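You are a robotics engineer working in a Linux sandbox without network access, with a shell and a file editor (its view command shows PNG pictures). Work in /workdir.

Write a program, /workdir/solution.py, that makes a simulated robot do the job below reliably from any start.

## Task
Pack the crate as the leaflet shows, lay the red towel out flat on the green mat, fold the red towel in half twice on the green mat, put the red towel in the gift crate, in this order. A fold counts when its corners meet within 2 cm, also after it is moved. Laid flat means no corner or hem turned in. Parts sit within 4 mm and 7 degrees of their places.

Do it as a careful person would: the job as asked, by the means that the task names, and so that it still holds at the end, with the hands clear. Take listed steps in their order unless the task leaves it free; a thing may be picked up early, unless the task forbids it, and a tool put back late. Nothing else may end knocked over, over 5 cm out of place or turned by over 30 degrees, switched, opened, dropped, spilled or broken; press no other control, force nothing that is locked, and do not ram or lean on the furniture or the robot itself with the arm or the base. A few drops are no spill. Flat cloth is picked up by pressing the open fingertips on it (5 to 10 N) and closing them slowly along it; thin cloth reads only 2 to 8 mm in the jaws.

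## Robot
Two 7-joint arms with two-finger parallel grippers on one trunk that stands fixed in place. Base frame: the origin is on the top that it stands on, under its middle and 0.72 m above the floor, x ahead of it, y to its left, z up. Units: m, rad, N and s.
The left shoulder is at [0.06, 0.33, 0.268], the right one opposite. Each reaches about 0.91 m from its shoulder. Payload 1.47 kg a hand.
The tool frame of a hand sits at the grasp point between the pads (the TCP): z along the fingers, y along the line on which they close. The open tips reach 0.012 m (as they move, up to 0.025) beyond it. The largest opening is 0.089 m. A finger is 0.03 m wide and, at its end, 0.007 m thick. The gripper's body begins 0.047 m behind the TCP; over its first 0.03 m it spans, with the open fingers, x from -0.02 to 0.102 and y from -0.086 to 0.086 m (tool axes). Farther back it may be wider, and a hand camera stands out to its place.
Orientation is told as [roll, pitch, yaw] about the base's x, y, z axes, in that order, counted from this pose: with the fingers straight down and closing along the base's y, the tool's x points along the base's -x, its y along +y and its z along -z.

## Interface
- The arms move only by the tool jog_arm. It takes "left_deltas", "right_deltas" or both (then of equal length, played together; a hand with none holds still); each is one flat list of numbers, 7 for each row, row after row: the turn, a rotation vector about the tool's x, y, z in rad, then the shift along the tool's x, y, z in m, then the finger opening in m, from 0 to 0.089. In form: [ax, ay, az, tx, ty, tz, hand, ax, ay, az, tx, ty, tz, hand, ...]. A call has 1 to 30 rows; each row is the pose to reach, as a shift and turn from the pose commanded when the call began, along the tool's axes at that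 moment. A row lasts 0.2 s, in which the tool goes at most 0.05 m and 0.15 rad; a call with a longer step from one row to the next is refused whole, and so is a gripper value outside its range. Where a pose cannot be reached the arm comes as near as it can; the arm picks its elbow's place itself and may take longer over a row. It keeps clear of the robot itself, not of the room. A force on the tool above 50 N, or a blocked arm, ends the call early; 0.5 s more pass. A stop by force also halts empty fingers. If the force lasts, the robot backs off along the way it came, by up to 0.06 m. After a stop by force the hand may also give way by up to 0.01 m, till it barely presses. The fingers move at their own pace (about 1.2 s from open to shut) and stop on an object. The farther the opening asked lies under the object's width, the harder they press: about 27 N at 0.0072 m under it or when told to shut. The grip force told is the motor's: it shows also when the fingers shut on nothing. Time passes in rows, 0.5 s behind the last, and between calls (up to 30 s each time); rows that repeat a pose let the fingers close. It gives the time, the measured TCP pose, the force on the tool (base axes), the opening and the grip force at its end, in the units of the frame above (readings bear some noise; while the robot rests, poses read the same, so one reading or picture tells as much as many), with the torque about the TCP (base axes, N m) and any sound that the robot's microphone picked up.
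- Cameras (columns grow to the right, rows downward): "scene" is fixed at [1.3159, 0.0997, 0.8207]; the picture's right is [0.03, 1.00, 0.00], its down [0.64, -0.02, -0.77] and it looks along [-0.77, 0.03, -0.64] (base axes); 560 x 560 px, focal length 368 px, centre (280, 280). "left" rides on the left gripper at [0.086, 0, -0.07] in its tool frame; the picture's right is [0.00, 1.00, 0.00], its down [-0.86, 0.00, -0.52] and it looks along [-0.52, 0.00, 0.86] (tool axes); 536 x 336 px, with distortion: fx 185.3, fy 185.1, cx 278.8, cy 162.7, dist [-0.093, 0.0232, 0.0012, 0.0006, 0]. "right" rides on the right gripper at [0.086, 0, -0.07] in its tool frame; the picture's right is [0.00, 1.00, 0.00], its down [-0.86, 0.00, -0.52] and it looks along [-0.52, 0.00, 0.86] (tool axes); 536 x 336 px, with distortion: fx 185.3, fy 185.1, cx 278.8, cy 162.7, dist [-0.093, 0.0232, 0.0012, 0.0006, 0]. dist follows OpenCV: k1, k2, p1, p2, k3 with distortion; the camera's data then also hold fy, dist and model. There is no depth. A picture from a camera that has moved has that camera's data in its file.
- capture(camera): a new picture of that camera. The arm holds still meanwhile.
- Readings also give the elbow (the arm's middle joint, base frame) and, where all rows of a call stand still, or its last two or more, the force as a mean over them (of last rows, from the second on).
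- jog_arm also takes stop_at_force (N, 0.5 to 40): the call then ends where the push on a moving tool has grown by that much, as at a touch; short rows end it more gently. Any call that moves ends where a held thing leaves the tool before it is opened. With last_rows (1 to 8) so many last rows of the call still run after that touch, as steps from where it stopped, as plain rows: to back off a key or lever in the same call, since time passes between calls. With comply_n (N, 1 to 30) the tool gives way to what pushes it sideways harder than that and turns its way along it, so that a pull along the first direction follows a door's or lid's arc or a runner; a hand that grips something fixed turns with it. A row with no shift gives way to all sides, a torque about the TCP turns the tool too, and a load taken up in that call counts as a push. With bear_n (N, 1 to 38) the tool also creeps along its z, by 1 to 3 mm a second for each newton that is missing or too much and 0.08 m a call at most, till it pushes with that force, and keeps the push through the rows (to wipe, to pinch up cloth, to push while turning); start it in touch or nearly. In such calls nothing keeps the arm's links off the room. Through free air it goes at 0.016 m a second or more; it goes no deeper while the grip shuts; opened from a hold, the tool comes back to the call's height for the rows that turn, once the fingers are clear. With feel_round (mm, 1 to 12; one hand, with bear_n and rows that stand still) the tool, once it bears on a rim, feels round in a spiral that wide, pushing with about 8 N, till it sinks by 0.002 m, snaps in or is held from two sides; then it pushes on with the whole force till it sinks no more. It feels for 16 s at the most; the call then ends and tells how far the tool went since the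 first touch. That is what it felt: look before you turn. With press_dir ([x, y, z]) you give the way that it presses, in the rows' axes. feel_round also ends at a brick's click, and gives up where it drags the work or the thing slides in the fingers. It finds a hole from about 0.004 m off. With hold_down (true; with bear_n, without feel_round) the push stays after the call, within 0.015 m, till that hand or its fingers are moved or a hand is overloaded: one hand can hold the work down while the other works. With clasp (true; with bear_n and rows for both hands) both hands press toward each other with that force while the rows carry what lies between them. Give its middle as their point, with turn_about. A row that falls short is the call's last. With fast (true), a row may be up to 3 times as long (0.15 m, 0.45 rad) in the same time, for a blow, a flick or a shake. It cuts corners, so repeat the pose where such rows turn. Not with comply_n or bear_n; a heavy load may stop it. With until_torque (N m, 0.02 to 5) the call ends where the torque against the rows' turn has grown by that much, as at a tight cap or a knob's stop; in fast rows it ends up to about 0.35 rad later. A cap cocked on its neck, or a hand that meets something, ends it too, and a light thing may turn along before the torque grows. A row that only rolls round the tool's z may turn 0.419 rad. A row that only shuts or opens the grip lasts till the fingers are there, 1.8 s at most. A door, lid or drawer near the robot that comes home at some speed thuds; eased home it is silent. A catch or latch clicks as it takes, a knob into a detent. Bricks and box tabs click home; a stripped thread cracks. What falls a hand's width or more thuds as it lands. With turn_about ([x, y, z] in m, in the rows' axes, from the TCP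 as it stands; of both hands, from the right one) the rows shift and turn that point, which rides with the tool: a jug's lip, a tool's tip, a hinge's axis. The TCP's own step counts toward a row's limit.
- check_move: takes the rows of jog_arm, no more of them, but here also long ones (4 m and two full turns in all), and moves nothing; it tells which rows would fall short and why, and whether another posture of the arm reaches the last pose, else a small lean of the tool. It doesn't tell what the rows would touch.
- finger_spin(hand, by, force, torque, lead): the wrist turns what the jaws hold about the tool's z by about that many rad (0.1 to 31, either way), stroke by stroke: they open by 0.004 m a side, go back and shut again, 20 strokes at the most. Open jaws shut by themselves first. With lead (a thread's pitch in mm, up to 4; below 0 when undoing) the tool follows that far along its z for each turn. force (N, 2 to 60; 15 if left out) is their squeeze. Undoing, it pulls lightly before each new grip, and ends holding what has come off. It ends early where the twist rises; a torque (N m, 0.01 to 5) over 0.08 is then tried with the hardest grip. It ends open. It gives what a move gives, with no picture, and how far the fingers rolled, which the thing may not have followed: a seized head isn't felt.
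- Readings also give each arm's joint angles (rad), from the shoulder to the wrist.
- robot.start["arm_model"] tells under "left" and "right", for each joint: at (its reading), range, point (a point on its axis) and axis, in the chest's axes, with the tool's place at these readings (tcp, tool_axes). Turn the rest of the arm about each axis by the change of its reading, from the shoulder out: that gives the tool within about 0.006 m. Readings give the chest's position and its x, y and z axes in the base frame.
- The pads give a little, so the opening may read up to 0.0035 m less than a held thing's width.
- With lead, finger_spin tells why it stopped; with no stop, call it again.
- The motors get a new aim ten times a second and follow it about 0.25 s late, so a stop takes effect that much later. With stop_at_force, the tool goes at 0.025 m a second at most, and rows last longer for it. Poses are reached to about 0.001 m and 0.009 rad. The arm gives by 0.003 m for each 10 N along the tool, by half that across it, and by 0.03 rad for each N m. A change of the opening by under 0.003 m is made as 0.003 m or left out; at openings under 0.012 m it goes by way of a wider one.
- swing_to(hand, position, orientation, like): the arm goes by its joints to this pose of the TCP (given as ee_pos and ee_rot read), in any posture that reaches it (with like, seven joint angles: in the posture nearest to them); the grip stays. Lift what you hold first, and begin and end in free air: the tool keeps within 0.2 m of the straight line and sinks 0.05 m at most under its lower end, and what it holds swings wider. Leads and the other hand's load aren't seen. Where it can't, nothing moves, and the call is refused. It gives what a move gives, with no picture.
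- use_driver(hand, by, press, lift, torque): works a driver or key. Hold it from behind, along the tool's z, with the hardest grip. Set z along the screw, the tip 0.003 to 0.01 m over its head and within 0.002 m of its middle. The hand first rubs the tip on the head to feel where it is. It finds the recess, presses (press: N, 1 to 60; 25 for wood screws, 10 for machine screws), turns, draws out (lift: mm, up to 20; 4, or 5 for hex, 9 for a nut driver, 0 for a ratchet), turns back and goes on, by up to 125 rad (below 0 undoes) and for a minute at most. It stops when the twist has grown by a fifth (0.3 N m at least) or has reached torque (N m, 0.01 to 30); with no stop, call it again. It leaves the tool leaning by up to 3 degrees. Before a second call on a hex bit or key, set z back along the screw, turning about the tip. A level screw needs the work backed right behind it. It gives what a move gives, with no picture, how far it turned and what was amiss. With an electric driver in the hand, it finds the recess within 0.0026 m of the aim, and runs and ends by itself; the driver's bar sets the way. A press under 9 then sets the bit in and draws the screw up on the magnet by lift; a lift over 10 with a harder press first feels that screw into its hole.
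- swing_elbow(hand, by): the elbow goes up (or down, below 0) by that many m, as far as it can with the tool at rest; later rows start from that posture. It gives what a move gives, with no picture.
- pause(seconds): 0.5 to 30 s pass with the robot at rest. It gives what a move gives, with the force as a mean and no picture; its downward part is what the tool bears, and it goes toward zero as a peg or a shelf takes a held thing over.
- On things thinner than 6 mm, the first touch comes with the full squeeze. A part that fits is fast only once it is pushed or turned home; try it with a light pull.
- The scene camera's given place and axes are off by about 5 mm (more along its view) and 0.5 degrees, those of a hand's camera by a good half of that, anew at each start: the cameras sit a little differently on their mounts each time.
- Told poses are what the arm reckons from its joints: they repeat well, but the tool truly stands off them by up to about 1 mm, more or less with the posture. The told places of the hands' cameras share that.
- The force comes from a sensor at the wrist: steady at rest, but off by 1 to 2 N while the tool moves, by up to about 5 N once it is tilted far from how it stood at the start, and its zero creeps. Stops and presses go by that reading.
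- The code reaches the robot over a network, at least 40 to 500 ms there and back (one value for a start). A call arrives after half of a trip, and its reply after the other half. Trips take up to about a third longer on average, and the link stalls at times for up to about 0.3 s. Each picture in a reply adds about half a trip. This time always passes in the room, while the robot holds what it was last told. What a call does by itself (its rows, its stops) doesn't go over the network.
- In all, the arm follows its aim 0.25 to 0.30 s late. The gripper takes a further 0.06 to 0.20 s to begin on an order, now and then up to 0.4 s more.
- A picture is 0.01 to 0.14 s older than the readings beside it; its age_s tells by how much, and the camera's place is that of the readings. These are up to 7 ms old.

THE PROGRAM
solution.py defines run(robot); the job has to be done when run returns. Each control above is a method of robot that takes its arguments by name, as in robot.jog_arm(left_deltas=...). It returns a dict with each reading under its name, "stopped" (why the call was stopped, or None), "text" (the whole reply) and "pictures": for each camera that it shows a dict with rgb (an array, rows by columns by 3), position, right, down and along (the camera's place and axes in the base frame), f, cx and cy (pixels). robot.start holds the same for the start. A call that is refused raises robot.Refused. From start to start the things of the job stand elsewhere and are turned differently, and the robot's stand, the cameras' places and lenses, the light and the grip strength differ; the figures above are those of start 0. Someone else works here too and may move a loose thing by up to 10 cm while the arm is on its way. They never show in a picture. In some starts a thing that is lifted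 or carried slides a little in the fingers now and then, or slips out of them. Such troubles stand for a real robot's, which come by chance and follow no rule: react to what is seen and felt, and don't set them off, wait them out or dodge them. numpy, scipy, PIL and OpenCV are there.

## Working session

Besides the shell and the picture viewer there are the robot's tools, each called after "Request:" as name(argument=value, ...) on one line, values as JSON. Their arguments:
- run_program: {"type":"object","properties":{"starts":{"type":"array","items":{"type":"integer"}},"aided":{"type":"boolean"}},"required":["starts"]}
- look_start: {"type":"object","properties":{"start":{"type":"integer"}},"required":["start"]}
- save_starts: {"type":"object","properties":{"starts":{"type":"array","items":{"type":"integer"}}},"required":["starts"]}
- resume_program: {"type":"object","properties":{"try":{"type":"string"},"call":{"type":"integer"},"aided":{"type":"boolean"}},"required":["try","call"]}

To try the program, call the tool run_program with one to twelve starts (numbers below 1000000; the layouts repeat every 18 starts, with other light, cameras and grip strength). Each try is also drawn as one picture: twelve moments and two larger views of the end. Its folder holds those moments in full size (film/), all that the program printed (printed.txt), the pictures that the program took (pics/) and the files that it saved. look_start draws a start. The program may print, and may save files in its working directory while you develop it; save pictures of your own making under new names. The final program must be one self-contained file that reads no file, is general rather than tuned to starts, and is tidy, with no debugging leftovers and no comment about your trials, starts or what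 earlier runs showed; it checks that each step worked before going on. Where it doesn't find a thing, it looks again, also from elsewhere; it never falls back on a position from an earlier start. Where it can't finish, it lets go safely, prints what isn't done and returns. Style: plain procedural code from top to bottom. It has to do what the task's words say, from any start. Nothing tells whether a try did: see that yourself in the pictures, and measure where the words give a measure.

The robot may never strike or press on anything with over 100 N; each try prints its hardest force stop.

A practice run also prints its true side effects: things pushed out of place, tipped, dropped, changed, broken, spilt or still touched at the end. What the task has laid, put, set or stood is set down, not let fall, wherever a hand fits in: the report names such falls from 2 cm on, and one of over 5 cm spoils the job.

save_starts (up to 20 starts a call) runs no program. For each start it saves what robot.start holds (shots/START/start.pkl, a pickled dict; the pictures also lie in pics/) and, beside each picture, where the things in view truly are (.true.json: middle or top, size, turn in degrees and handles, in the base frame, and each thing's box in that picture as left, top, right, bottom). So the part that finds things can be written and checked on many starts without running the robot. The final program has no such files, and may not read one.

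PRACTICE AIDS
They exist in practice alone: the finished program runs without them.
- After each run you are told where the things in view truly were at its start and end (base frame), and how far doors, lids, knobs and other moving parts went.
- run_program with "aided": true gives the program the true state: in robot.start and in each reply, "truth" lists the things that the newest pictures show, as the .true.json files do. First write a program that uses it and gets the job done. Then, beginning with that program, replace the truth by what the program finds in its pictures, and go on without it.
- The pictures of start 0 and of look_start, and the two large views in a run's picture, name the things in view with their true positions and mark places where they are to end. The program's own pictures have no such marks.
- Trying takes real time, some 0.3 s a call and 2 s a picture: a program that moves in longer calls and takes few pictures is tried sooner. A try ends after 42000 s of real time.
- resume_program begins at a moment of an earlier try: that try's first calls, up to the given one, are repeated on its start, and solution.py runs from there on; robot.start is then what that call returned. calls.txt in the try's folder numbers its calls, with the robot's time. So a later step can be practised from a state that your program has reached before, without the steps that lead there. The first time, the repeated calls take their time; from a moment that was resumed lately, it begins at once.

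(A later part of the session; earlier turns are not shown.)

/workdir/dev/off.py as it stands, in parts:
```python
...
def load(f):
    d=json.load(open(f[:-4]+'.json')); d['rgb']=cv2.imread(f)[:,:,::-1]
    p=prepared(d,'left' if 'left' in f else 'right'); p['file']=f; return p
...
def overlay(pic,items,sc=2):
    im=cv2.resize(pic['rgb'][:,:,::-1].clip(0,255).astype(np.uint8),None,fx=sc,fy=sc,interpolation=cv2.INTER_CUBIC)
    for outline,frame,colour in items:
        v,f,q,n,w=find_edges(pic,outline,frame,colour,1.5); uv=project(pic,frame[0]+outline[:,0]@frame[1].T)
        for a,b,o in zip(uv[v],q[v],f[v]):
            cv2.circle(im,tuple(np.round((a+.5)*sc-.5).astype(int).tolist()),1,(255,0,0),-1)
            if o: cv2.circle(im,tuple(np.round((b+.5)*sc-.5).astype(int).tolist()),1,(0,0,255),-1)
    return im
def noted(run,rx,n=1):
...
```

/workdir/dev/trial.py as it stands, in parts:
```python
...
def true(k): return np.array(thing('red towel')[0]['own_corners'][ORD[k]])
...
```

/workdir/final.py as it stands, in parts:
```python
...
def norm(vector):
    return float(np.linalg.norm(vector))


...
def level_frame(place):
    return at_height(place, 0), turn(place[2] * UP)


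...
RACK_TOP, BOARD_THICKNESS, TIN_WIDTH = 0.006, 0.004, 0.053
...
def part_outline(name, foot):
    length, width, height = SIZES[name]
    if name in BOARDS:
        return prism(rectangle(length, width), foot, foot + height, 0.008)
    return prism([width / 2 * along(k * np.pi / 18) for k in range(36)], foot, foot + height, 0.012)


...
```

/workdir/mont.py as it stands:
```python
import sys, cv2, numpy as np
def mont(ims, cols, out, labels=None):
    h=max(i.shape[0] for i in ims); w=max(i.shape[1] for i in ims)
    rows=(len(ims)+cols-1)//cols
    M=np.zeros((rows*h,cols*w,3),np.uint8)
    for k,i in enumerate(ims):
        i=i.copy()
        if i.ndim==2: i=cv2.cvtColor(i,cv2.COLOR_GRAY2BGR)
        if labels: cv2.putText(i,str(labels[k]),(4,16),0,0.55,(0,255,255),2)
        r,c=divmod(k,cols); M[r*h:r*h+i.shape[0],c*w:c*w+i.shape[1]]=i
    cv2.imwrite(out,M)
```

```bash
cd /workdir && for s in 1022 1023 1024 1029 1030 1013 1028; do echo "=== $s"; awk '/^[0-9]/{c=$1} /^# (PACKED|FLAT|TROUBLE|STOWED|hem|lowest|taut|gaps|slide|FOLD|edge|smoothed)/{s=substr($0,1,110); print c, s}' runs/140_start$s/log.txt | sed -n '/PACKED/,$p' | sed -E 's/\[\(.*//; s/\[\[.*//' | tr '\n' ';' | sed 's/# //g; s/  */ /g'; echo; done
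```

```text
=== 1022
185 PACKED;211 lowest (-118,50,405) 0.46754095046117294 ('(-178,43,615) (-121,50,402) (-179,-55,500) (-163,14,878)', 0.14, ;218 taut 0.417 ('(-16,86,236) (-285,-77,362) (-197,62,150) (-20,244,365)', 0.28, 0.391);232 hem (-192,21,2) (139,120,2) False;257 taut 0.346 ('(101,105,187) (-177,-75,177) (-179,-66,421) (52,139,439)', 0.16, 0.442);271 hem (-177,0,2) (158,111,2) False;294 taut 0.343 ('(54,147,400) (-197,-58,403) (-181,-58,166) (84,155,187)', 0.14, 0.432);308 hem (-184,15,2) (181,117,2) False;330 taut 0.369 ('(129,105,210) (-168,-87,186) (-191,-66,422) (77,187,415)', 0.16, 0.425);343 hem (-185,-6,2) (167,134,2) False;367 taut 0.369 ('(75,188,411) (-203,-56,404) (-203,-78,182) (77,173,174)', 0.13, 0.428);381 hem (-207,-4,2) (157,138,2) True;405 taut 0.373 ('(154,100,67) (-203,-30,81) (-189,-20,340) (171,121,328)', 0.08, 0.343);438 lowest (-102,28,403) 0.46831474187853367 ('(-150,-3,484) (-174,12,865) (-222,61,623) (-107,29,399)', 0.15, 0;446 taut 0.439 ('(-183,72,169) (2,270,351) (-102,172,202) (-286,-80,370)', 0.2, 0.396);457 hem (-125,-220,2) (-52,133,2) False;476 taut 0.389 ('(-188,-15,173) (116,192,202) (78,205,406) (-206,-67,423)', 0.15, 0.437);490 hem (-178,29,2) (211,121,2) True;516 taut 0.372 ('(-192,-20,332) (162,120,356) (157,95,87) (-199,-21,110)', 0.12, 0.359);534 gaps [0.0146 0.0113 0.0044 0.0066];540 smoothed left (190,-97,0) ('(-199,-121,2) (188,-93,1) (174,169,1) (-215,140,1)', 0.96, 0.019);547 smoothed right (-188,-131,0) ('(-185,-151,4) (188,-93,1) (164,168,1) (-223,116,1)', 0.94, 0.02);554 smoothed left (-212,143,0) ('(-228,-102,1) (162,-96,2) (154,175,1) (-240,174,-2)', 0.99, 0.011);562 gaps [0.006 0.003 0.0033 0.003 ];562 FLAT ('(-228,-102,1) (162,-96,2) (154,175,1) (-240,174,-2)', 0.99, 0.011);608 FOLD (-121,16,0) [ 0.0027 -0.0001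] 0.998 [0.1373 0.1359 0.0035 0.0045] ('(-219,75,1) (-6,-4,2) (-2,2,6) (-4,;610 edge (-23,21,0) 0.02;636 FOLD (393,65,0) [ 0.0024 -0.0024] 0.998 [0.1372 0.1414 0.0035 0.0031] ('(299,131,3) (-2,-2,4) (-1,2,7) (-2,2;636 slide (296,130,8) [ 0. -0.004] 0.94;636 STOWED;
=== 1023
204 PACKED;233 lowest (-203,72,428) 0.4084833307227835 ('(-189,-4,570) (-202,73,423) (-148,-58,547) (-171,15,808)', 0.16, 0;243 taut 0.387 ('(-52,161,145) (-283,-74,346) (-153,34,218) (-21,244,357)', 0.21, 0.386);256 hem (-125,-220,2) (-69,161,2) False;272 taut 0.385 ('(94,206,412) (-206,-58,399) (-184,-77,212) (88,158,199)', 0.15, 0.437);286 hem (-180,-29,2) (180,121,2) False;309 taut 0.369 ('(98,165,188) (-192,-89,183) (-205,-59,408) (77,182,429)', 0.13, 0.432);322 hem (-198,-27,2) (164,137,2) True;349 taut 0.375 ('(169,123,330) (-204,-22,329) (-195,-38,93) (158,116,96)', 0.08, 0.354);370 gaps [0.008 0.0051 0.004 0.003 ];370 FLAT ('(187,-93,18) (-208,-106,13) (-211,168,1) (180,165,13)', 0.99, 0.021);415 FOLD (-120,15,0) [-0.0009 -0.0003] 0.998 [0.1367 0.1366 0.0039 0.0026] ('(-218,75,1) (-2,-2,5) (23,-2,4) (-1;417 edge (-24,20,0) 0.02;443 FOLD (395,65,0) [ 0.0022 -0.0019] 0.996 [0.1398 0.1382 0.002 0.001 ] ('(298,130,3) (1,-1,6) (-1,-7,7) (-1,-;443 slide (292,129,8) [0.006 0. ] 0.95;443 STOWED;
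=== 1024
189 PACKED;214 lowest (-126,40,442) 0.4286799858538489 ('(-185,24,624) (-125,44,435) (-233,-64,537) (-171,12,864)', 0.14, 0;222 taut 0.388 ('(-116,57,307) (-287,-80,358) (-229,91,168) (-29,233,356)', 0.31, 0.391);235 hem (-198,18,2) (124,137,2) False;258 taut 0.324 ('(-5,56,208) (-203,-71,182) (-214,-63,425) (39,143,430)', 0.14, 0.434);272 hem (-211,-26,2) (167,-7,2) False;298 taut 0.368 ('(36,189,285) (-210,-64,407) (-59,-57,232) (70,164,411)', 0.23, 0.442);333 lowest (-175,-10,427) 0.4441483074742556 ('(-176,-6,420) (-162,4,665) (-171,8,863) (-200,13,502)', 0.12, 0.8;341 taut 0.392 ('(-290,-88,373) (-42,146,215) (-25,236,356) (-166,53,179)', 0.21, 0.395);356 hem (-190,12,2) (140,51,2) False;385 taut 0.332 ('(-157,-76,176) (111,164,245) (26,185,440) (-195,-60,412)', 0.19, 0.443);398 hem (-175,-7,2) (202,48,2) False;423 taut 0.362 ('(-216,-62,410) (36,183,381) (104,172,208) (-171,-64,185)', 0.15, 0.429);435 hem (-174,-3,2) (188,116,2) True;461 taut 0.363 ('(-205,-20,92) (155,109,97) (157,117,335) (-202,-25,344)', 0.08, 0.363);479 gaps [0.0099 0.0092 0.0021 0.0047];479 FLAT ('(-217,164,3) (171,169,8) (184,-86,19) (-204,-105,10)', 0.99, 0.022);527 FOLD (-119,16,0) [-0.0004 0.0006] 0.996 [0.1368 0.1376 0.0054 0.0069] ('(-217,75,1) (-6,0,3) (-2,-11,4) (-4;529 edge (-22,24,0) 0.02;557 FOLD (391,62,0) [0.0009 0.0007] 0.996 [0.1388 0.1335 0.0034 0.0036] ('(294,129,3) (-2,1,7) (-1,-10,7) (-1,-7;557 slide (291,123,8) [ 0. -0.002] 0.94;557 STOWED;
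=== 1029
298 PACKED;323 lowest (-194,10,458) 0.41100231952199046 ('(-195,35,632) (-195,37,413) (-154,-33,507) (-167,13,877)', 0.13, ;330 taut 0.361 ('(-65,36,247) (-303,-119,345) (-178,18,150) (-56,198,364)', 0.23, 0.406);342 hem (-216,-5,2) (129,45,2) False;368 taut 0.369 ('(88,142,194) (-163,-102,186) (-220,-64,419) (58,183,436)', 0.18, 0.439);381 hem (-201,-32,2) (145,136,2) True;405 taut 0.357 ('(160,119,329) (-202,-21,329) (-204,-40,95) (157,93,101)', 0.12, 0.352);425 gaps [0.0042 0.0077 0.0108 0.0052];431 smoothed left (168,178,0) ('(184,-94,20) (-196,-111,10) (-218,161,1) (179,173,1)', 0.98, 0.023);440 gaps [0.0035 0.0071 0.0068 0.003 ];440 FLAT ('(184,-94,20) (-196,-111,10) (-218,161,1) (179,173,1)', 0.98, 0.023);487 FOLD (-119,15,0) [-0.001 0.0006] 0.998 [0.1362 0.1368 0.0038 0.0031] ('(-217,74,1) (-4,1,3) (-3,-6,6) (-4,;489 edge (-23,24,0) 0.02;503 FOLD (-118,15,0) [-0.001 -0.0005] 0.999 [0.1399 0.1371 0.0053 0.0044] ('(-216,74,1) (-5,2,3) (-4,-5,6) (-3,;505 edge (-23,24,0) 0.017;533 FOLD (394,61,0) [ 0. -0.0003] 0.998 [0.1397 0.1361 0.0038 0.0038] ('(298,127,3) (-3,1,6) (-4,-6,10) (1,-;533 slide (295,123,8) [0.002 0.002] 0.92;533 STOWED;
=== 1030
200 PACKED;223 lowest (-145,71,412) 0.45936504239668846 ('(-195,12,615) (-142,76,407) (-144,-56,495) (-173,11,876)', 0.14, ;232 taut 0.418 ('(-34,119,200) (-281,-74,343) (-179,73,146) (-20,245,358)', 0.29, 0.383);246 hem (-197,39,2) (161,126,2) False;270 taut 0.357 ('(118,129,188) (-196,-91,185) (-209,-58,409) (56,156,443)', 0.16, 0.446);285 hem (-206,-39,2) (153,120,2) True;310 taut 0.37 ('(163,122,330) (-199,-20,329) (-194,-32,92) (141,124,92)', 0.09, 0.354);329 gaps [0.0057 0.0062 0.0031 0.0028];329 FLAT ('(193,-93,7) (-201,-109,8) (-210,167,2) (183,174,8)', 1.0, 0.019);372 FOLD (-122,14,0) [ 0.0015 -0.001 ] 0.998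 [0.1364 0.1377 0.0048 0.0052] ('(-217,77,1) (-2,-1,4) (-4,-4,5) (-8;374 edge (-26,19,0) 0.02;400 FOLD (393,63,0) [ 0.0017 -0.0017] 0.999 [0.1389 0.1388 0.0031 0.0024] ('(297,127,3) (-1,0,7) (-2,-2,8) (-4,-;400 slide (290,124,8) [0.004 0. ] 0.94;400 STOWED;
=== 1013
211 PACKED;236 lowest (-134,32,429) 0.4404830736246559 ('(-188,40,635) (-132,41,417) (-219,-65,522) (-147,22,866)', 0.14, 0;244 taut 0.4 ('(-30,81,232) (-292,-84,357) (-194,62,152) (-22,241,380)', 0.27, 0.393);256 hem (-198,18,2) (148,102,2) False;282 taut 0.347 ('(33,65,203) (-199,-81,183) (-219,-62,422) (60,168,430)', 0.15, 0.435);295 hem (-202,-37,2) (199,-3,2) False;328 TROUBLE the towel does not hang from both hands ('(72,111,243) (-210,-64,408) (-49,18,234) (159,254,434)', 0;361 lowest (-143,7,464) 0.40509712454693997 ('(-223,-35,794) (-138,9,458) (-214,-6,468) (-139,31,758)', 0.1, 0.8;370 taut 0.356 ('(-47,210,267) (-284,-74,349) (-249,-27,161) (-95,153,344)', 0.16, 0.389);384 hem (-125,-220,2) (41,124,2) False;400 taut 0.382 ('(84,182,400) (-202,-59,399) (-125,7,217) (31,98,432)', 0.18, 0.452);436 lowest (-120,41,414) 0.4576966343267122 ('(-111,56,402) (-172,66,628) (-167,11,878) (-167,-59,494)', 0.1, 0.;443 taut 0.408 ('(-297,-93,364) (-139,174,235) (-25,236,360) (-182,60,178)', 0.21, 0.404);488 lowest (-147,-31,445) 0.42623152148408394 ('(-214,60,651) (-123,-36,454) (-138,-17,486) (-170,10,858)', 0.13;499 taut 0.406 ('(-151,180,179) (-279,-72,374) (-176,-3,194) (-13,249,358)', 0.29, 0.4);511 hem (-125,-220,2) (42,103,2) False;527 taut 0.364 ('(67,169,404) (-200,-65,424) (-226,-59,217) (80,148,183)', 0.13, 0.448);541 hem (-212,-25,2) (141,140,2) True;568 taut 0.372 ('(159,95,99) (-190,-17,105) (-206,-22,329) (160,123,336)', 0.09, 0.354);587 gaps [0.0153 0.0051 0.0049 0.0065];593 smoothed left (179,-98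,0) ('(182,176,1) (-210,166,1) (-207,-109,11) (182,-96,15)', 1.0, 0.018);599 smoothed left (-207,166,0) ('(182,176,1) (-214,167,1) (-207,-109,11) (182,-96,15)', 1.0, 0.018);608 gaps [0.004 0.0027 0.0039 0.0046];608 FLAT ('(182,176,1) (-214,167,1) (-207,-109,11) (182,-96,15)', 1.0, 0.018);
=== 1028
299 PACKED;325 lowest (-146,63,423) 0.44843155268746016 ('(-188,35,607) (-142,61,413) (-171,-68,509) (-175,10,865)', 0.15, ;334 taut 0.418 ('(-22,74,268) (-290,-81,349) (-174,65,156) (-10,255,351)', 0.29, 0.385);344 hem (-185,25,2) (174,113,2) False;370 taut 0.35 ('(70,91,201) (-194,-89,180) (-209,-66,427) (60,168,438)', 0.16, 0.441);384 hem (-194,-17,2) (150,103,2) False;406 taut 0.364 ('(71,172,406) (-192,-46,394) (-182,-84,186) (85,176,196)', 0.12, 0.432);419 hem (-182,3,2) (180,121,2) False;440 taut 0.361 ('(72,69,188) (-193,-86,177) (-199,-58,402) (58,154,432)', 0.14, 0.435);454 hem (-199,-3,2) (126,121,2) False;477 taut 0.348 ('(54,146,399) (-197,-46,396) (-164,-92,177) (84,166,183)', 0.12, 0.432);492 hem (-181,7,2) (164,120,2) False;513 taut 0.343 ('(86,85,206) (-177,-76,176) (-199,-58,405) (58,169,431)', 0.15, 0.434);526 hem (-178,10,2) (151,107,2) False;548 taut 0.333 ('(48,140,402) (-194,-58,402) (-184,-68,163) (107,134,191)', 0.1, 0.434);562 hem (-185,8,2) (161,106,2) False;582 taut 0.35 ('(59,74,202) (-179,-107,190) (-212,-61,411) (62,171,428)', 0.14, 0.431);595 hem (-195,-27,2) (122,114,2) False;619 taut 0.357 ('(72,179,403) (-200,-59,408) (-221,-70,188) (19,175,158)', 0.15, 0.431);633 hem (-212,-16,2) (106,158,2) False;654 taut 0.343 ('(83,62,201) (-185,-86,176) (-201,-58,404) (58,160,435)', 0.14, 0.438);667 hem (-188,-6,2) (140,118,2) False;689 taut 0.341 ('(53,153,401) (-191,-60,401) (-182,-70,165) (108,131,192)', 0.12, 0.433);703 hem (-188,8,2) (156,108,2) False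;
```

```bash
cd /workdir && cat dev/t6.py; cd dev && python t6.py 140_start1028 2>&1 | tail -3; ls -la ../viz | tail -3; grep -n "^# \(laid\|map\|gathered\)" ../runs/140_start1028/log.txt | cut -c1-140 | sed -n 1,50p
```

```text
from off import *
rows=[]
for run in sys.argv[1:]:
    N=noted(run,r'^# map',1); ims=[]; last=None
    for l,call,fs in N:
        C=np.array([[int(x) for x in m] for m in re.findall(r'\((-?\d+),(-?\d+),(-?\d+)\)',l)])
        if last is not None and call-last<=4: last=call; continue
        last=call
        p=load(fs[-1]); hu,hv=0.27,0.24; u=np.linspace(hu,-hu,260); v=np.linspace(hv,-hv,231)
        P=on_mat(0,0,0.002)+u[None,:,None]*way(1,0)+v[:,None,None]*way(0,1); uv=project(p,P).astype(np.float32)
        im=cv2.remap(cv2.imread(fs[-1]),uv[...,0],uv[...,1],cv2.INTER_CUBIC)
        for c in C: cv2.circle(im,(int((hu-c[0]/1e3)/2/hu*260),int((hv-c[1]/1e3)/2/hv*231)),3,(255,0,0),-1)
        cv2.putText(im,f'{run[-4:]} {call}',(3,14),0,0.5,(0,0,0),2); ims.append(im)
    ims+=[ims[0]*0]*(-len(ims)%6)
    rows+=[np.hstack(ims[i:i+6]) for i in range(0,len(ims),6)]
cv2.imwrite('/workdir/viz/a.png',np.vstack(rows))
-rw-r--r--  1 agent agent 4169097 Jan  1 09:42 m1.png
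-rw-r--r--  1 agent agent 1000714 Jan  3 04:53 p0.png
-rw-r--r--  1 agent agent 1042481 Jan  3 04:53 p1.png
394:# map ('(-40,27,7) (33,-73,1) (-106,45,37) (-177,82,1)', 0.24, 0.069)
398:# map ('(-40,27,7) (33,-73,1) (-106,45,37) (-177,82,1)', 0.24, 0.069)
409:# gathered left (-169,77,2) 0.0024 28.5
442:# laid ('(2,75,16) (-137,-232,6) (-188,28,1) (130,89,6)', 0.5, 0.037)
448:# map ('(-2,71,11) (-136,-232,6) (-188,26,1) (161,102,33)', 0.52, 0.037)
464:# gathered left (159,103,2) 0.0027 13.3
474:# gathered right (-170,16,2) 0.0024 20.3
495:# laid ('(120,95,3) (-197,-15,1) (-139,-127,36) (180,-6,43)', 0.63, 0.046)
505:# map ('(120,95,3) (-197,-15,1) (-149,-148,17) (176,4,32)', 0.65, 0.035)
520:# gathered left (140,88,2) 0.0024 27.6
528:# gathered right (-176,-22,2) 0.0021 27.9
550:# laid ('(191,-7,13) (-128,-119,3) (-185,1,5) (165,110,31)', 0.62, 0.041)
560:# map ('(188,6,6) (-126,-116,3) (-185,1,5) (165,110,31)', 0.63, 0.039)
573:# gathered left (167,108,2) 0.0021 23.6
581:# gathered right (-166,-5,2) 0.0024 28.2
602:# laid ('(85,95,1) (-202,-3,4) (-134,-131,8) (173,-19,38)', 0.67, 0.041)
612:# map ('(85,95,1) (-202,-3,4) (-144,-132,3) (160,1,16)', 0.67, 0.036)
628:# gathered left (118,105,2) 0.0024 27.9
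636:# gathered right (-183,-11,2) 0.0015 28.0
660:# laid ('(168,-25,6) (-129,-121,3) (-183,9,1) (141,109,22)', 0.65, 0.04)
670:# map ('(158,-26,2) (-127,-122,4) (-183,9,1) (141,109,22)', 0.68, 0.026)
681:# gathered left (154,105,2) 0.0024 27.9
691:# gathered right (-164,0,2) 0.0024 22.2
711:# laid ('(110,85,1) (-182,10,1) (-132,-131,10) (178,-4,38)', 0.65, 0.041)
721:# map ('(110,85,1) (-182,10,1) (-136,-126,3) (165,-13,26)', 0.66, 0.029)
735:# gathered left (143,91,2) 0.0033 12.9
743:# gathered right (-162,2,2) 0.0021 27.6
765:# laid ('(158,-28,10) (-130,-133,8) (-189,9,1) (156,104,15)', 0.64, 0.043)
775:# map ('(144,-25,6) (-133,-133,3) (-189,9,1) (156,104,16)', 0.65, 0.035)
787:# gathered left (151,90,2) 0.0024 27.7
795:# gathered right (-169,0,2) 0.0024 28.0
816:# laid ('(106,98,1) (-199,-27,1) (-145,-126,22) (183,-4,34)', 0.64, 0.038)
826:# map ('(106,98,1) (-199,-27,1) (-144,-140,19) (154,6,25)', 0.65, 0.04)
839:# gathered left (115,97,2) 0.0105 25.6
849:# gathered right (-178,-33,2) 0.0015 20.7
873:# laid ('(193,0,9) (-134,-131,11) (-213,-14,5) (82,140,19)', 0.7, 0.036)
883:# map ('(189,0,13) (-143,-131,3) (-213,-14,5) (82,140,19)', 0.7, 0.034)
899:# gathered left (102,141,2) 0.0024 21.0
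907:# gathered right (-195,-20,2) 0.0021 27.6
927:# laid ('(124,103,1) (-191,-3,1) (-133,-132,9) (174,-11,42)', 0.67, 0.045)
937:# map ('(124,103,1) (-191,-3,1) (-136,-130,3) (170,-11,23)', 0.68, 0.038)
952:# gathered left (132,102,2) 0.0039 17.5
960:# gathered right (-171,-12,2) 0.0021 27.4
982:# laid ('(168,-20,8) (-126,-135,6) (-190,9,1) (153,107,7)', 0.65, 0.042)
992:# map ('(166,-21,5) (-129,-134,3) (-190,9,1) (153,107,7)', 0.66, 0.042)
1005:# gathered left (146,93,2) 0.0024 27.5
```

View /workdir/viz/a.png

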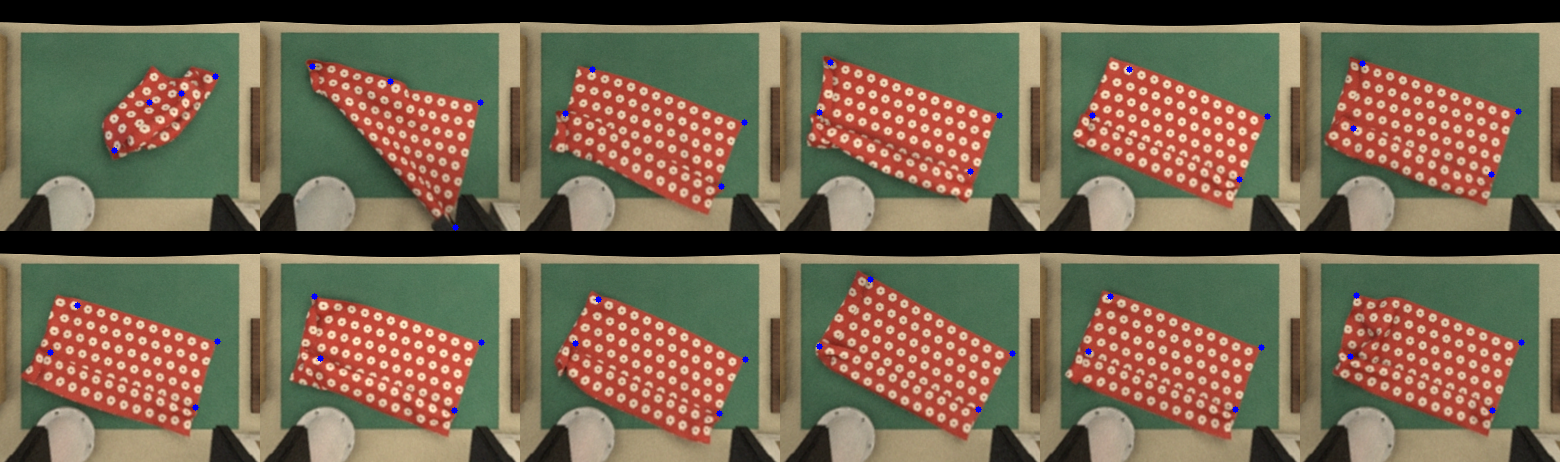

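```bash
cd /workdir && cat > dev/t20.py <<'E'
import glob,re,os,numpy as np
def pts(l): return np.array([[int(x) for x in m] for m in re.findall(r'\((-?\d+),(-?\d+),(-?\d+)\)',l)])
import sys
seen=set()
for d in sorted(glob.glob('/workdir/runs/%s_start*'%(sys.argv[1] if len(sys.argv)>1 else '1[2-4][0-9]'))):
    if not os.path.exists(d+'/log.txt'): continue
    out=[];prev='-';C=None
    for l in open(d+'/log.txt'):
        if l.startswith('# map'): C=pts(l)
        elif l.startswith('# lowest'): 
            if not out or out[-1]!='D': out.append('D')
        elif l.startswith('# FLAT'): out.append('FLAT')
        elif l.startswith('# smoothed'): out.append('s')
        elif l.startswith('# short'): out.append('['+l[8:].split(' (')[0].strip()+']')
        elif l.startswith('# hem') and C is not None and len(C)==4:
            E=pts(l); s='%d'%np.linalg.norm(E[0]-E[1])
            for e in E:
                c=C[np.argmin(np.linalg.norm(C[:,:2]-e[:2],axis=1))]; o=np.linalg.norm(c[:2]-e[:2])
                s+='.' if o<12 and c[2]<12 else 'h' if e[1]==-220 else 'U' if c[2]<5 else 'O'
            out.append(s+('!' if 'True' in l else ''))
    if out: print(os.path.basename(d).replace('_start',':'),' '.join(out))
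E
python dev/t20.py
```

```text
129:201 FLAT D 351OO 394.O! FLAT D 374.O 397.O! 368.O 384..! FLAT D 368U. 372O. D 382UU D 310.O 386OO 389O. 400OO 396..!
131:1010 D FLAT D s s D
131:1011 D FLAT
131:1014 D s s D FLAT
132:1008 [by 0.0384662795365006 [([0.47, 0.067, 0.031], -135.0, 0, 0.006),] [by 0.03889034687492849 [([0.47, 0.067, 0.031], -135.0, 0, 0.006),] [by 0.03863470462013513 [([0.47, 0.067, 0.031], -135.0, 0, 0.006),] [by 0.03947790745703388 [([0.47, 0.067, 0.031], -135.0, 0, 0.006),] [by 0.03902794814481408 [([0.47, 0.067, 0.031], -135.0, 0, 0.006),] [by 0.03870154840595685 [([0.47, 0.067, 0.031], -135.0, 0, 0.006),] [by 0.03878016447160416 [([0.47, 0.067, 0.031], -135.0, 0, 0.006),] [by 0.038970287721314306 [([0.47, 0.067, 0.031], -135.0, 0, 0.006),] [by 0.03902240266141946 [([0.47, 0.067, 0.031], -135.0, 0, 0.006),]
132:1013 [by 0.0029991111956259807 [([0.443, 0.199, 0.007], 50.0, 92, 0.003)]] [by 0.0030053061109334084 [([0.293, 0.166, 0.005], -135.0, 90, 0.003)]] [by 0.037507094919294263 [([-0.068, 0.556, 0.064], -45.0, 2, 0.022)]] [by 0.002902048997518629 [([-0.067, 0.556, 0.065], -45.0, 0, 0.022)]] [by -0.0006420384553843255 [([-0.069, 0.556, 0.065], -46.0, 4, 0.022)]] [by 0.03759003716192237 [([-0.07, 0.555, 0.065], -46.0, 3, 0.022)]] [by 0.039333811977313796 [([-0.071, 0.555, 0.065], -46.0, 2, 0.022)]] [by 0.0003936254014649938 [([-0.07, 0.555, 0.065], -46.0, 4, 0.022)]] [by 0.03664650325310058 [([-0.074, 0.552, 0.065], -47.0, 4, 0.022)]] [by 0.03895969071991845 [([-0.074, 0.552, 0.064], -47.0, 3, 0.022)]]
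132:1015 [by 0.004443678102959235 [([0.516, -0.067, 0.005], -19.0, 90, 0.003)]] [by 0.04442680775855181 [([0.547, 0.447, 0.065], 89.0, 2, 0.022)]] [by 0.04709562771521362 [([0.549, 0.447, 0.065], 89.0, 2, 0.022)]] [by -0.00011143098931976372 [([0.547, 0.447, 0.065], 89.0, 1, 0.022)]] [by 0.00018388910347263136 [([0.544, 0.449, 0.065], 87.0, 4, 0.022)]] [by 0.00041795658829571437 [([0.543, 0.449, 0.065], 86.0, 4, 0.022)]] [by 1.75613913560111e-05 [([0.544, 0.45, 0.065], 86.0, 3, 0.022)]] [by -0.0003447513937486981 [([0.545, 0.451, 0.065], 81.0, 4, 0.022)]] [by 0.03493658640771593 [([0.543, 0.451, 0.065], 81.0, 4, 0.022)]]
133:1008 D 335hU 386..! FLAT
133:1010 D 382h. 394..! 389..! 399UO 360U. D 363.O 395..! FLAT
133:1011 D 336.O 391..! D 376hO 395.O 383OU D 372h. 392..! FLAT
133:1012 D 360.O 392..! s s D 351.O D 360.O 350.U 307.U
133:1014 D 378UO 393..! FLAT
133:1015 [by 0.0036579377724715546 [([0.58, -0.285, 0.031], 180.0, 0, 0.006),] [by 0.0024930870862101286 [([0.446, 0.287, 0.004], 19.0, 89, 0.0),] [by 0.0021983684718786985 [([0.526, 0.003, 0.005], 0.0, 90, 0.003)]]
133:1016 [by 0.0004387326416089562 [([0.773, 0.112, 0.031], -79.0, 0, 0.0)]] [by -7.473298302384005e-05 [([0.276, 0.187, 0.029], -134.0, 89, -0.003)]] D 368.. 394..! FLAT
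133:1017 [by -0.0003230131560331505 [([0.042, 0.6, 0.03], -64.0, 90, 0.005)]] D 342h. 386.. 388..! FLAT
133:1018 [by 0.002623027768460136 [([0.36, 0.244, 0.005], -135.0, 90, 0.003)]] D 376.. 394..! FLAT
133:1020 D 384UO 392..! FLAT
133:1021 D 367.O 341.O 307.O 350.O 379..! s s D 351OO 371.O
140:1013 D 356.O 402.O D 381.. D 363h. 389..! s s FLAT
140:1022 D 345.O 352.U 378.. 378.. 390..! D 360h. 399.O! s s s FLAT
140:1023 D 385.. 390.O 397..! FLAT
140:1024 D 343.O 378.O D 332.O 380.. 381..! FLAT
140:1026 [by 0.00029489035987596834 [([0.738, -0.011, 0.035], -121.0, 0, 0.0)]] [by 0.017270564220219466 [([0.297, 0.18, 0.029], -137.0, 89, -0.006)]] [by 0.023862933410149684 [([0.292, 0.18, 0.029], -139.0, 89, -0.006)]] [by 0.025045678719221174 [([0.292, 0.18, 0.029], -139.0, 90, -0.007)]] [by 0.026715960476258332 [([0.292, 0.18, 0.029], -138.0, 90, -0.007)]] [by 0.027008342467923697 [([0.291, 0.18, 0.029], -138.0, 90, -0.007)]] [by 0.005810892535794053 [([0.292, 0.18, 0.029], -138.0, 89, -0.007)]] [by 0.021604691801255918 [([0.263, 0.202, 0.029], -124.0, 89, -0.001)]] [by 0.026538114660173036 [([0.263, 0.202, 0.029], -124.0, 90, -0.002)]]
140:1028 D 369.O 364.U 380.O 347.U 363.O 343.U 359.O 346.U 362.O 350.U 358..
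140:1029 [by 0.03710630485386157 [([0.096, 0.594, 0.007], -139.0, 90, 0.005),] [by 0.002742117247676921 [([0.085, 0.622, 0.007], -139.0, 90, 0.005),] [by 0.00280892310526014 [([0.086, 0.626, 0.007], -134.0, 90, 0.005),] [by 0.0014969031928882028 [([0.36, 0.326, 0.02], -174.0, 66, 0.003),] D 348.O 384..! s FLAT
140:1030 D 368.O 392..! FLAT
140:1051 [by 0.039137927653810536 [([0.676, 0.402, 0.007], 30.0, 90, 0.005)]] [by 0.0015294200753226122 [([0.701, 0.416, 0.007], 30.0, 90, 0.005)]] [by 0.0016925427525441672 [([0.651, 0.451, 0.007], -130.0, 90, 0.005)]] [by 0.0012880162719844251 [([0.711, 0.439, 0.007], 123.0, 90, 0.005)]]
```

```bash
cd /workdir && python - <<'E'
import json,glob,numpy as np
for s in range(18):
    T={}
    for f in glob.glob(f'shots/{s}/pics/*.true.json'):
        for t in json.load(open(f))['things']: T.setdefault(t['name'],t)
    if s==0:
        for k,t in T.items(): print(k,{a:b for a,b in t.items() if a not in('name','box')})
    if not T: continue
    g=lambda n:[np.array(t.get('centre',t.get('top'))) for k,t in T.items() if n in k]
    L=g('long')[0]; print(s,L,[(k,round(float(np.linalg.norm((np.array(t.get('centre',t.get('top')))-L)[:2])),3)) for k,t in T.items() if 'leaflet' in k or 'easel' in k])
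E
cat dev/t14.py; cd dev; python t14.py 140_start1034 140_start1028 140_start1029 2>&1 | cut -c1-260 | head -40
```

```text
long divider {'centre': [0.544, 0.057, 0.031], 'size': [0.234, 0.004, 0.05], 'yaw': -135.0, 'tilt': 0, 'foot_top_z': [0.006, 0.056]}
short divider {'centre': [0.47, 0.067, 0.031], 'size': [0.088, 0.004, 0.05], 'yaw': -135.0, 'tilt': 0, 'foot_top_z': [0.006, 0.056]}
greeting board {'centre': [0.527, 0.166, 0.049], 'size': [0.056, 0.004, 0.085], 'yaw': 135.0, 'tilt': 0, 'foot_top_z': [0.006, 0.091]}
tea tin {'centre': [0.68, 0.007, 0.035], 'size': [0.053, 0.053, 0.07], 'yaw': -120.0, 'tilt': 0, 'foot_top_z': [0.0, 0.07]}
candle tin {'centre': [0.754, 0.131, 0.031], 'size': [0.053, 0.053, 0.062], 'yaw': 161.0, 'tilt': 0, 'foot_top_z': [0.0, 0.062]}
cocoa tin {'centre': [0.668, 0.228, 0.033], 'size': [0.053, 0.053, 0.066], 'yaw': 122.0, 'tilt': 0, 'foot_top_z': [0.0, 0.066]}
red towel {'centre': [0.336, 0.376, 0.029], 'corners': [[0.262, 0.455, 0.024], [0.393, 0.276, 0.004], [0.435, 0.316, 0.017], [0.306, 0.47, 0.028]], 'top_z': 0.073, 'own_corners': [[0.353, 0.35, 0.004], [0.265, 0.429, 0.004], [0.355, 0.317, 0.061], [0.426, 0.28, 0.004]], 'lies_open': 0.21}
green mat {'top': [0.29, 0.368, 0.003], 'size': [0.456, 0.346], 'yaw': 135.0}
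gift crate {'top': [0.064, 0.686, 0.005], 'size': [0.232, 0.185], 'yaw': 135.0}
gift crate leaflet {'centre': [0.383, -0.143, 0.133], 'size': [0.42, 0.193, 0.265], 'yaw': 133.0, 'tilt': 0, 'foot_top_z': [0.0, 0.265]}
0 [0.544 0.057 0.031] [('gift crate leaflet', 0.257)]
1 [0.544 0.057 0.031] [('gift crate leaflet', 0.29)]
2 [0.544 0.056 0.031] [('gift crate leaflet', 0.25)]
3 [0.544 0.057 0.031] [('gift crate leaflet', 0.252)]
4 [0.544 0.056 0.031] [('gift crate leaflet', 0.236)]
5 [0.544 0.056 0.031] [('gift crate leaflet', 0.242)]
6 [0.544 0.056 0.031] [('gift crate leaflet', 0.261)]
7 [ 0.65  -0.345  0.031] [('gift crate leaflet', 0.219)]
8 [0.544 0.056 0.031] [('gift crate leaflet', 0.258)]
9 [0.544 0.056 0.031] [('gift crate leaflet', 0.264)]
10 [0.544 0.057 0.031] [('gift crate leaflet', 0.266)]
12 [0.544 0.056 0.031] [('gift crate leaflet', 0.252)]
13 [0.544 0.056 0.031] [('gift crate leaflet', 0.245)]
14 [0.544 0.056 0.031] []
15 [0.544 0.057 0.031] [('gift crate leaflet', 0.268)]
16 [0.544 0.056 0.031] [('gift crate leaflet', 0.243)]
17 [0.544 0.056 0.031] [('gift crate leaflet', 0.261)]
import glob,re,numpy as np
num=lambda s:np.array([float(x) for x in re.findall(r'-?\d+\.?\d*(?:e-?\d+)?',s)])
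for d in sorted(glob.glob('/workdir/runs/13[0-3]_*')+glob.glob('/workdir/runs/14*_*')):
    try: L=[l for l in open(d+'/log.txt') if l[0]=='#']
    except: continue
    if not L or not L[0].startswith('# crate'): continue
    c=num(L[0]); out=[]; k=0; first=None; seq=''
    for l in L:
        if l.startswith('# hold [(') and first is None:
            h=num(l); first=h; a=np.radians(h[3]); e=h[:2]-h[-3:-1]; out=[round(1e3*(e@[np.cos(a),np.sin(a)]),1)]
        seq+={'# foo':'.','# IN ':'I ','# reg':'r','# TRO':'T'}.get(l[:5],'')
        if 'PACKED' in l: break
    print(d[-13:],(c[:2]*1e3).round(1),c[3],c[4:10].round(1),int(c[10]),out,seq[:60])
131_start1008 [ 35.9 657.1] 0.94 [ 0.6 -1.6 -0.2 -1.6  5.5 -3.8] 3 [] T
131_start1010 [ 35.8 657.5] 0.94 [ 0.8  1.1 -2.7 -1.2 -2.7 -2.3] 4 [] ..I .I ...I I 
131_start1011 [ 35.7 657.4] 0.94 [-1.5  0.5 -2.2 -1.6  2.3  5.6] 4 [] .I .I I .I 
131_start1012 [ 35.8 656.4] 0.92 [ 2.2  2.  -4.3 -3.   3.8 -0.6] 4 [] .I .I I T
131_start1013 [ 35.3 657.2] 0.92 [ 3.3 -2.4  3.   3.1  1.  -4. ] 4 [] ...I I I T
131_start1014 [ 35.6 657.7] 0.94 [-0.1  2.6  1.2 -2.5 -4.7  4.4] 4 [] I ...I I I 
131_start1015 [689.9 440.5] 0.94 [-3.3  2.5  2.9 -3.8  1.7  8.9] 3 [] ...r..............rT
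131_start1016 [ 35.7 657.2] 0.92 [-2.7  1.4  1.5 -6.1 -1.3 -3.2] 4 [] .I .I .I .I T
131_start1017 [ 35.4 657.3] 0.93 [ 2.  -1.8 -2.1 -1.4  0.8 -1.2] 4 [] I I .I T
132_start1008 [ 36.  656.9] 0.91 [ 0.6 -1.6 -0.1 -2.2  5.6 -6.5] 4 [np.float64(1.7)] .....I TTTTTTTTTT
132_start1012 [ 35.8 656.5] 0.92 [ 2.2  2.1 -4.2 -3.1  3.9  1.4] 4 [np.float64(-1.2)] ..I I I I 
132_start1013 [ 35.3 657.1] 0.93 [ 3.5 -2.4  3.1  3.5  0.5 -3.3] 4 [np.float64(2.6)] ............r..I .I I TTT...I TTTTTTTTT
132_start1015 [690.  440.8] 0.94 [-3.5  2.4  3.5 -4.1 -0.2 11.9] 3 [np.float64(0.1)] ...........I ..............r..............r......I I T......
132_start1016 [ 35.6 657.2] 0.91 [-2.5  1.8  1.5 -5.5 -2.  -1.1] 4 [np.float64(1.6)] ..............r...........r..........I .I ....I I 
132_start1017 [ 35.5 657.2] 0.94 [ 2.2 -1.8 -2.2 -1.   0.  -1.4] 4 [np.float64(0.4)] I I I I 
133_start1008 [ 36.  656.9] 0.93 [ 0.6 -1.8  0.  -2.1  5.8 -5.1] 4 [np.float64(2.8)] .r..............r........r....I I .I ..I 
133_start1010 [ 35.8 657.6] 0.94 [ 0.8  0.9 -2.8 -1.7 -2.6 -4.1] 4 [np.float64(1.3)] ..I I .I I 
133_start1011 [ 35.8 657.3] 0.92 [-1.8  0.4 -2.3 -1.6  3.   5.3] 4 [np.float64(-0.6)] .I .I .I I 
133_start1012 [ 35.8 656.5] 0.95 [ 2.2  2.2 -4.2 -2.7  4.2  1.4] 4 [np.float64(-1.1)] .I .I ..I I 
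133_start1013 [ 35.3 657.2] 0.94 [ 3.2 -2.5  3.   3.   0.7 -2.4] 4 [np.float64(0.8)] .r..I .I I TTTTTTTTTT
133_start1014 [ 35.6 657.6] 0.93 [-0.2  2.6  1.2 -2.7 -5.   6.6] 4 [np.float64(1.1)] .....rI ...I I ..I 
133_start1015 [690.7 442.1] 0.72 [ -5.1   3.9   4.1  -2.4  10.  -18.6] 3 [np.float64(-0.9)] T..I TT.I T.I ....I 
133_start1016 [ 35.6 657.1] 0.93 [-2.7  1.8  1.6 -5.5 -1.3 -0.9] 4 [np.float64(0.8)] ....I .I I T.I 
133_start1017 [ 35.4 657.3] 0.93 [ 2.2 -1.7 -2.1 -0.1 -0.  -2.4] 4 [np.float64(-1.6)] TT.....r....r..r.rTI .I I I 
133_start1018 [ 35.4 657.2] 0.95 [ 0.9  3.5 -3.3 -1.4  2.   3.1] 4 [np.float64(-2.3)] T...r.....r..r...I ......I I I 
133_start1020 [ 35.3 657.9] 0.95 [ 1.4  1.   1.2  3.6 -3.4  1.2] 4 [np.float64(0.6)] ........I .I .I I 
133_start1021 [ 35.6 657.2] 0.93 [-3.3  0.3 -5.6  2.6 -1.3  5.5] 4 [np.float64(-0.0)] ...I .I .I .I 
140_start1013 [ 35.3 657.3] 0.94 [ 3.5 -2.5  3.2  3.4  1.  -8.3] 4 [np.float64(1.5)] ...rI .........I I .rI 
140_start1022 [ 35.3 657.8] 0.93 [ 2.5  2.2 -4.5  4.4 -3.5 -0.3] 4 [np.float64(1.1)] ....I .I ..I .I 
140_start1023 [ 35.6 657.4] 0.91 [-1.3 -0.5  5.7 -1.2 -1.6 -5. ] 4 [np.float64(0.6)] ......I ...I I TI 
140_start1024 [ 35.5 657.4] 0.93 [ 0.5  1.5 -3.7 -7.3  1.2  3.7] 4 [np.float64(1.7)] ....I .I I TI 
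140_start1026 [ 35.2 658.2] 0.9 [-0.9  0.2  0.3  3.2 -1.3  5.8] 4 [np.float64(1.8)] ....I .I .I TTTTTTTTTT
140_start1028 [ 35.1 657.9] 0.92 [-0.4  2.2  4.3  2.5 -0.9  1.2] 4 [np.float64(2.9)] .......r......r............r.I I .I T..I 
140_start1029 [ 36.3 656.9] 0.93 [ 0.8  0.3 -2.9 -1.9 -1.3 -5.6] 4 [np.float64(-2.8)] .I ....I TTTTI ..I 
140_start1030 [ 36.3 657.2] 0.94 [ 0.4  3.2  1.7 -5.   0.6 -2.4] 4 [np.float64(-1.1)] ..I I I ........r...I 
140_start1033 [689.9 439.6] 0.92 [ 1.4  2.4 -6.8  3.1 -0.   0.9] 3 [np.float64(-0.2)] I I T.I TTTTTTTTTT
140_start1034 [ 35.3 657.3] 0.95 [ 2.9  1.3  4.8 -2.9 -6.2  1.4] 4 [np.float64(2.5)] .r..r..r...rT...r.....r..r..rT..........r.........r...r....r
140_start1051 [688.6 440. ] 0.84 [ 7.6 -1.4  2.9 -1.8 -8.7  8.5] 3 [np.float64(-0.4)] ........r...r..........r.............rTT.......TT...T...rTT.
```

```bash
cd /workdir && python - <<'E'
import glob,re,numpy as np
num=lambda s:np.array([float(x) for x in re.findall(r'-?\d+\.?\d*(?:e-?\d+)?',s)])
V=np.array([1,1])/2**.5;U=np.array([-1,1])/2**.5
for d in sorted(glob.glob('runs/13[23]_*')+glob.glob('runs/140_*')):
    try: L=[l for l in open(d+'/log.txt') if l.startswith('# long divider') or l.startswith('# hold')]
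    except: continue
    if len(L)<3 or int(d.split('start')[1])%18==7: continue
    a,b=num(L[0]),num(L[1]); h=num([l for l in L if 'hold' in l][0]); an=np.radians(h[3]); e=h[:2]-h[-3:-1]
    T=np.array([0.544,0.0565])
    print(d[-13:],'far along %.1f across %.1f (%.2f) | close along %.1f across %.1f (%.2f) | hold %.1f yaw %d'%((a[:2]-T)@V*1e3,(a[:2]-T)@U*1e3,a[3],(b[:2]-T)@V*1e3,(b[:2]-T)@U*1e3,b[3],1e3*(e@[np.cos(an),np.sin(an)]),h[3]))
E
cd dev; python - <<'E'
from off import *
ims=[]
for run in ['140_start1034','140_start1029']:
    l,c,fs=noted(run,r'^# long divider',1)[1]; p=load(fs[-1]); pl=np.array([float(x) for x in re.findall(r'-?\d+\.?\d*',l)[:3]])
    ims.append(overlay(p,[(part_outline('long divider',RACK_TOP),level_frame(pl),'blue')],2)[:,200:900])
cv2.imwrite('/workdir/viz/a.png',np.hstack(ims))
E
```

```text
132_start1008 far along 1.1 across 0.0 (0.94) | close along 1.6 across -0.2 (1.00) | hold 1.7 yaw -45
132_start1012 far along -0.4 across 0.7 (0.94) | close along -0.8 across 0.0 (1.00) | hold -1.2 yaw -45
132_start1013 far along 1.0 across 0.3 (0.93) | close along 2.4 across -0.1 (1.00) | hold 2.6 yaw -45
132_start1016 far along 0.6 across -0.4 (0.96) | close along 1.9 across -0.5 (1.00) | hold 1.6 yaw -45
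132_start1017 far along 0.7 across -0.3 (0.96) | close along 1.1 across -0.5 (1.00) | hold 0.4 yaw -45
133_start1008 far along 1.1 across -0.1 (0.94) | close along 2.9 across -0.4 (1.00) | hold 2.8 yaw -45
133_start1010 far along 0.6 across -0.4 (0.93) | close along 1.8 across -0.2 (1.00) | hold 1.3 yaw -45
133_start1011 far along 0.3 across -0.7 (0.97) | close along -0.8 across -0.5 (1.00) | hold -0.6 yaw -45
133_start1012 far along -0.2 across 0.8 (0.88) | close along -0.6 across -0.2 (1.00) | hold -1.1 yaw -45
133_start1013 far along 0.9 across 0.5 (0.91) | close along 1.6 across -0.1 (1.00) | hold 0.8 yaw -45
133_start1014 far along 0.4 across -1.0 (0.95) | close along 0.8 across -1.1 (1.00) | hold 1.1 yaw -45
133_start1016 far along 0.8 across -0.2 (0.95) | close along 1.5 across -0.4 (1.00) | hold 0.8 yaw -45
133_start1017 far along 0.8 across -0.2 (0.94) | close along 1.6 across -0.6 (1.00) | hold -1.6 yaw 135
133_start1018 far along 0.8 across -0.3 (0.97) | close along 1.6 across -0.4 (1.00) | hold -2.3 yaw 135
133_start1020 far along 0.8 across 0.5 (0.94) | close along 1.7 across 0.0 (1.00) | hold 0.6 yaw -45
133_start1021 far along -0.4 across 0.1 (0.94) | close along 0.9 across -0.2 (1.00) | hold -0.0 yaw -45
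140_start1013 far along 1.1 across 0.2 (0.97) | close along 1.6 across -0.2 (1.00) | hold 1.5 yaw -45
140_start1022 far along 1.3 across 0.5 (0.95) | close along 1.9 across 0.1 (1.00) | hold 1.1 yaw -45
140_start1023 far along 1.3 across -0.4 (0.94) | close along 1.3 across -0.7 (1.00) | hold 0.6 yaw -45
140_start1024 far along 1.2 across -0.1 (0.96) | close along 2.5 across -0.4 (1.00) | hold 1.7 yaw -45
140_start1026 far along 0.8 across -0.2 (0.97) | close along 1.8 across -0.1 (1.00) | hold 1.8 yaw -45
140_start1028 far along 0.8 across 0.1 (0.93) | close along 3.2 across 0.1 (1.00) | hold 2.9 yaw -45
140_start1029 far along -0.5 across 0.2 (0.99) | close along -2.4 across -0.4 (1.00) | hold -2.8 yaw -45
140_start1030 far along 0.9 across -0.5 (0.97) | close along 0.1 across -1.0 (1.00) | hold -1.1 yaw -45
140_start1034 far along 2.1 across -0.2 (0.96) | close along 3.1 across -0.3 (1.00) | hold 2.5 yaw -45
```

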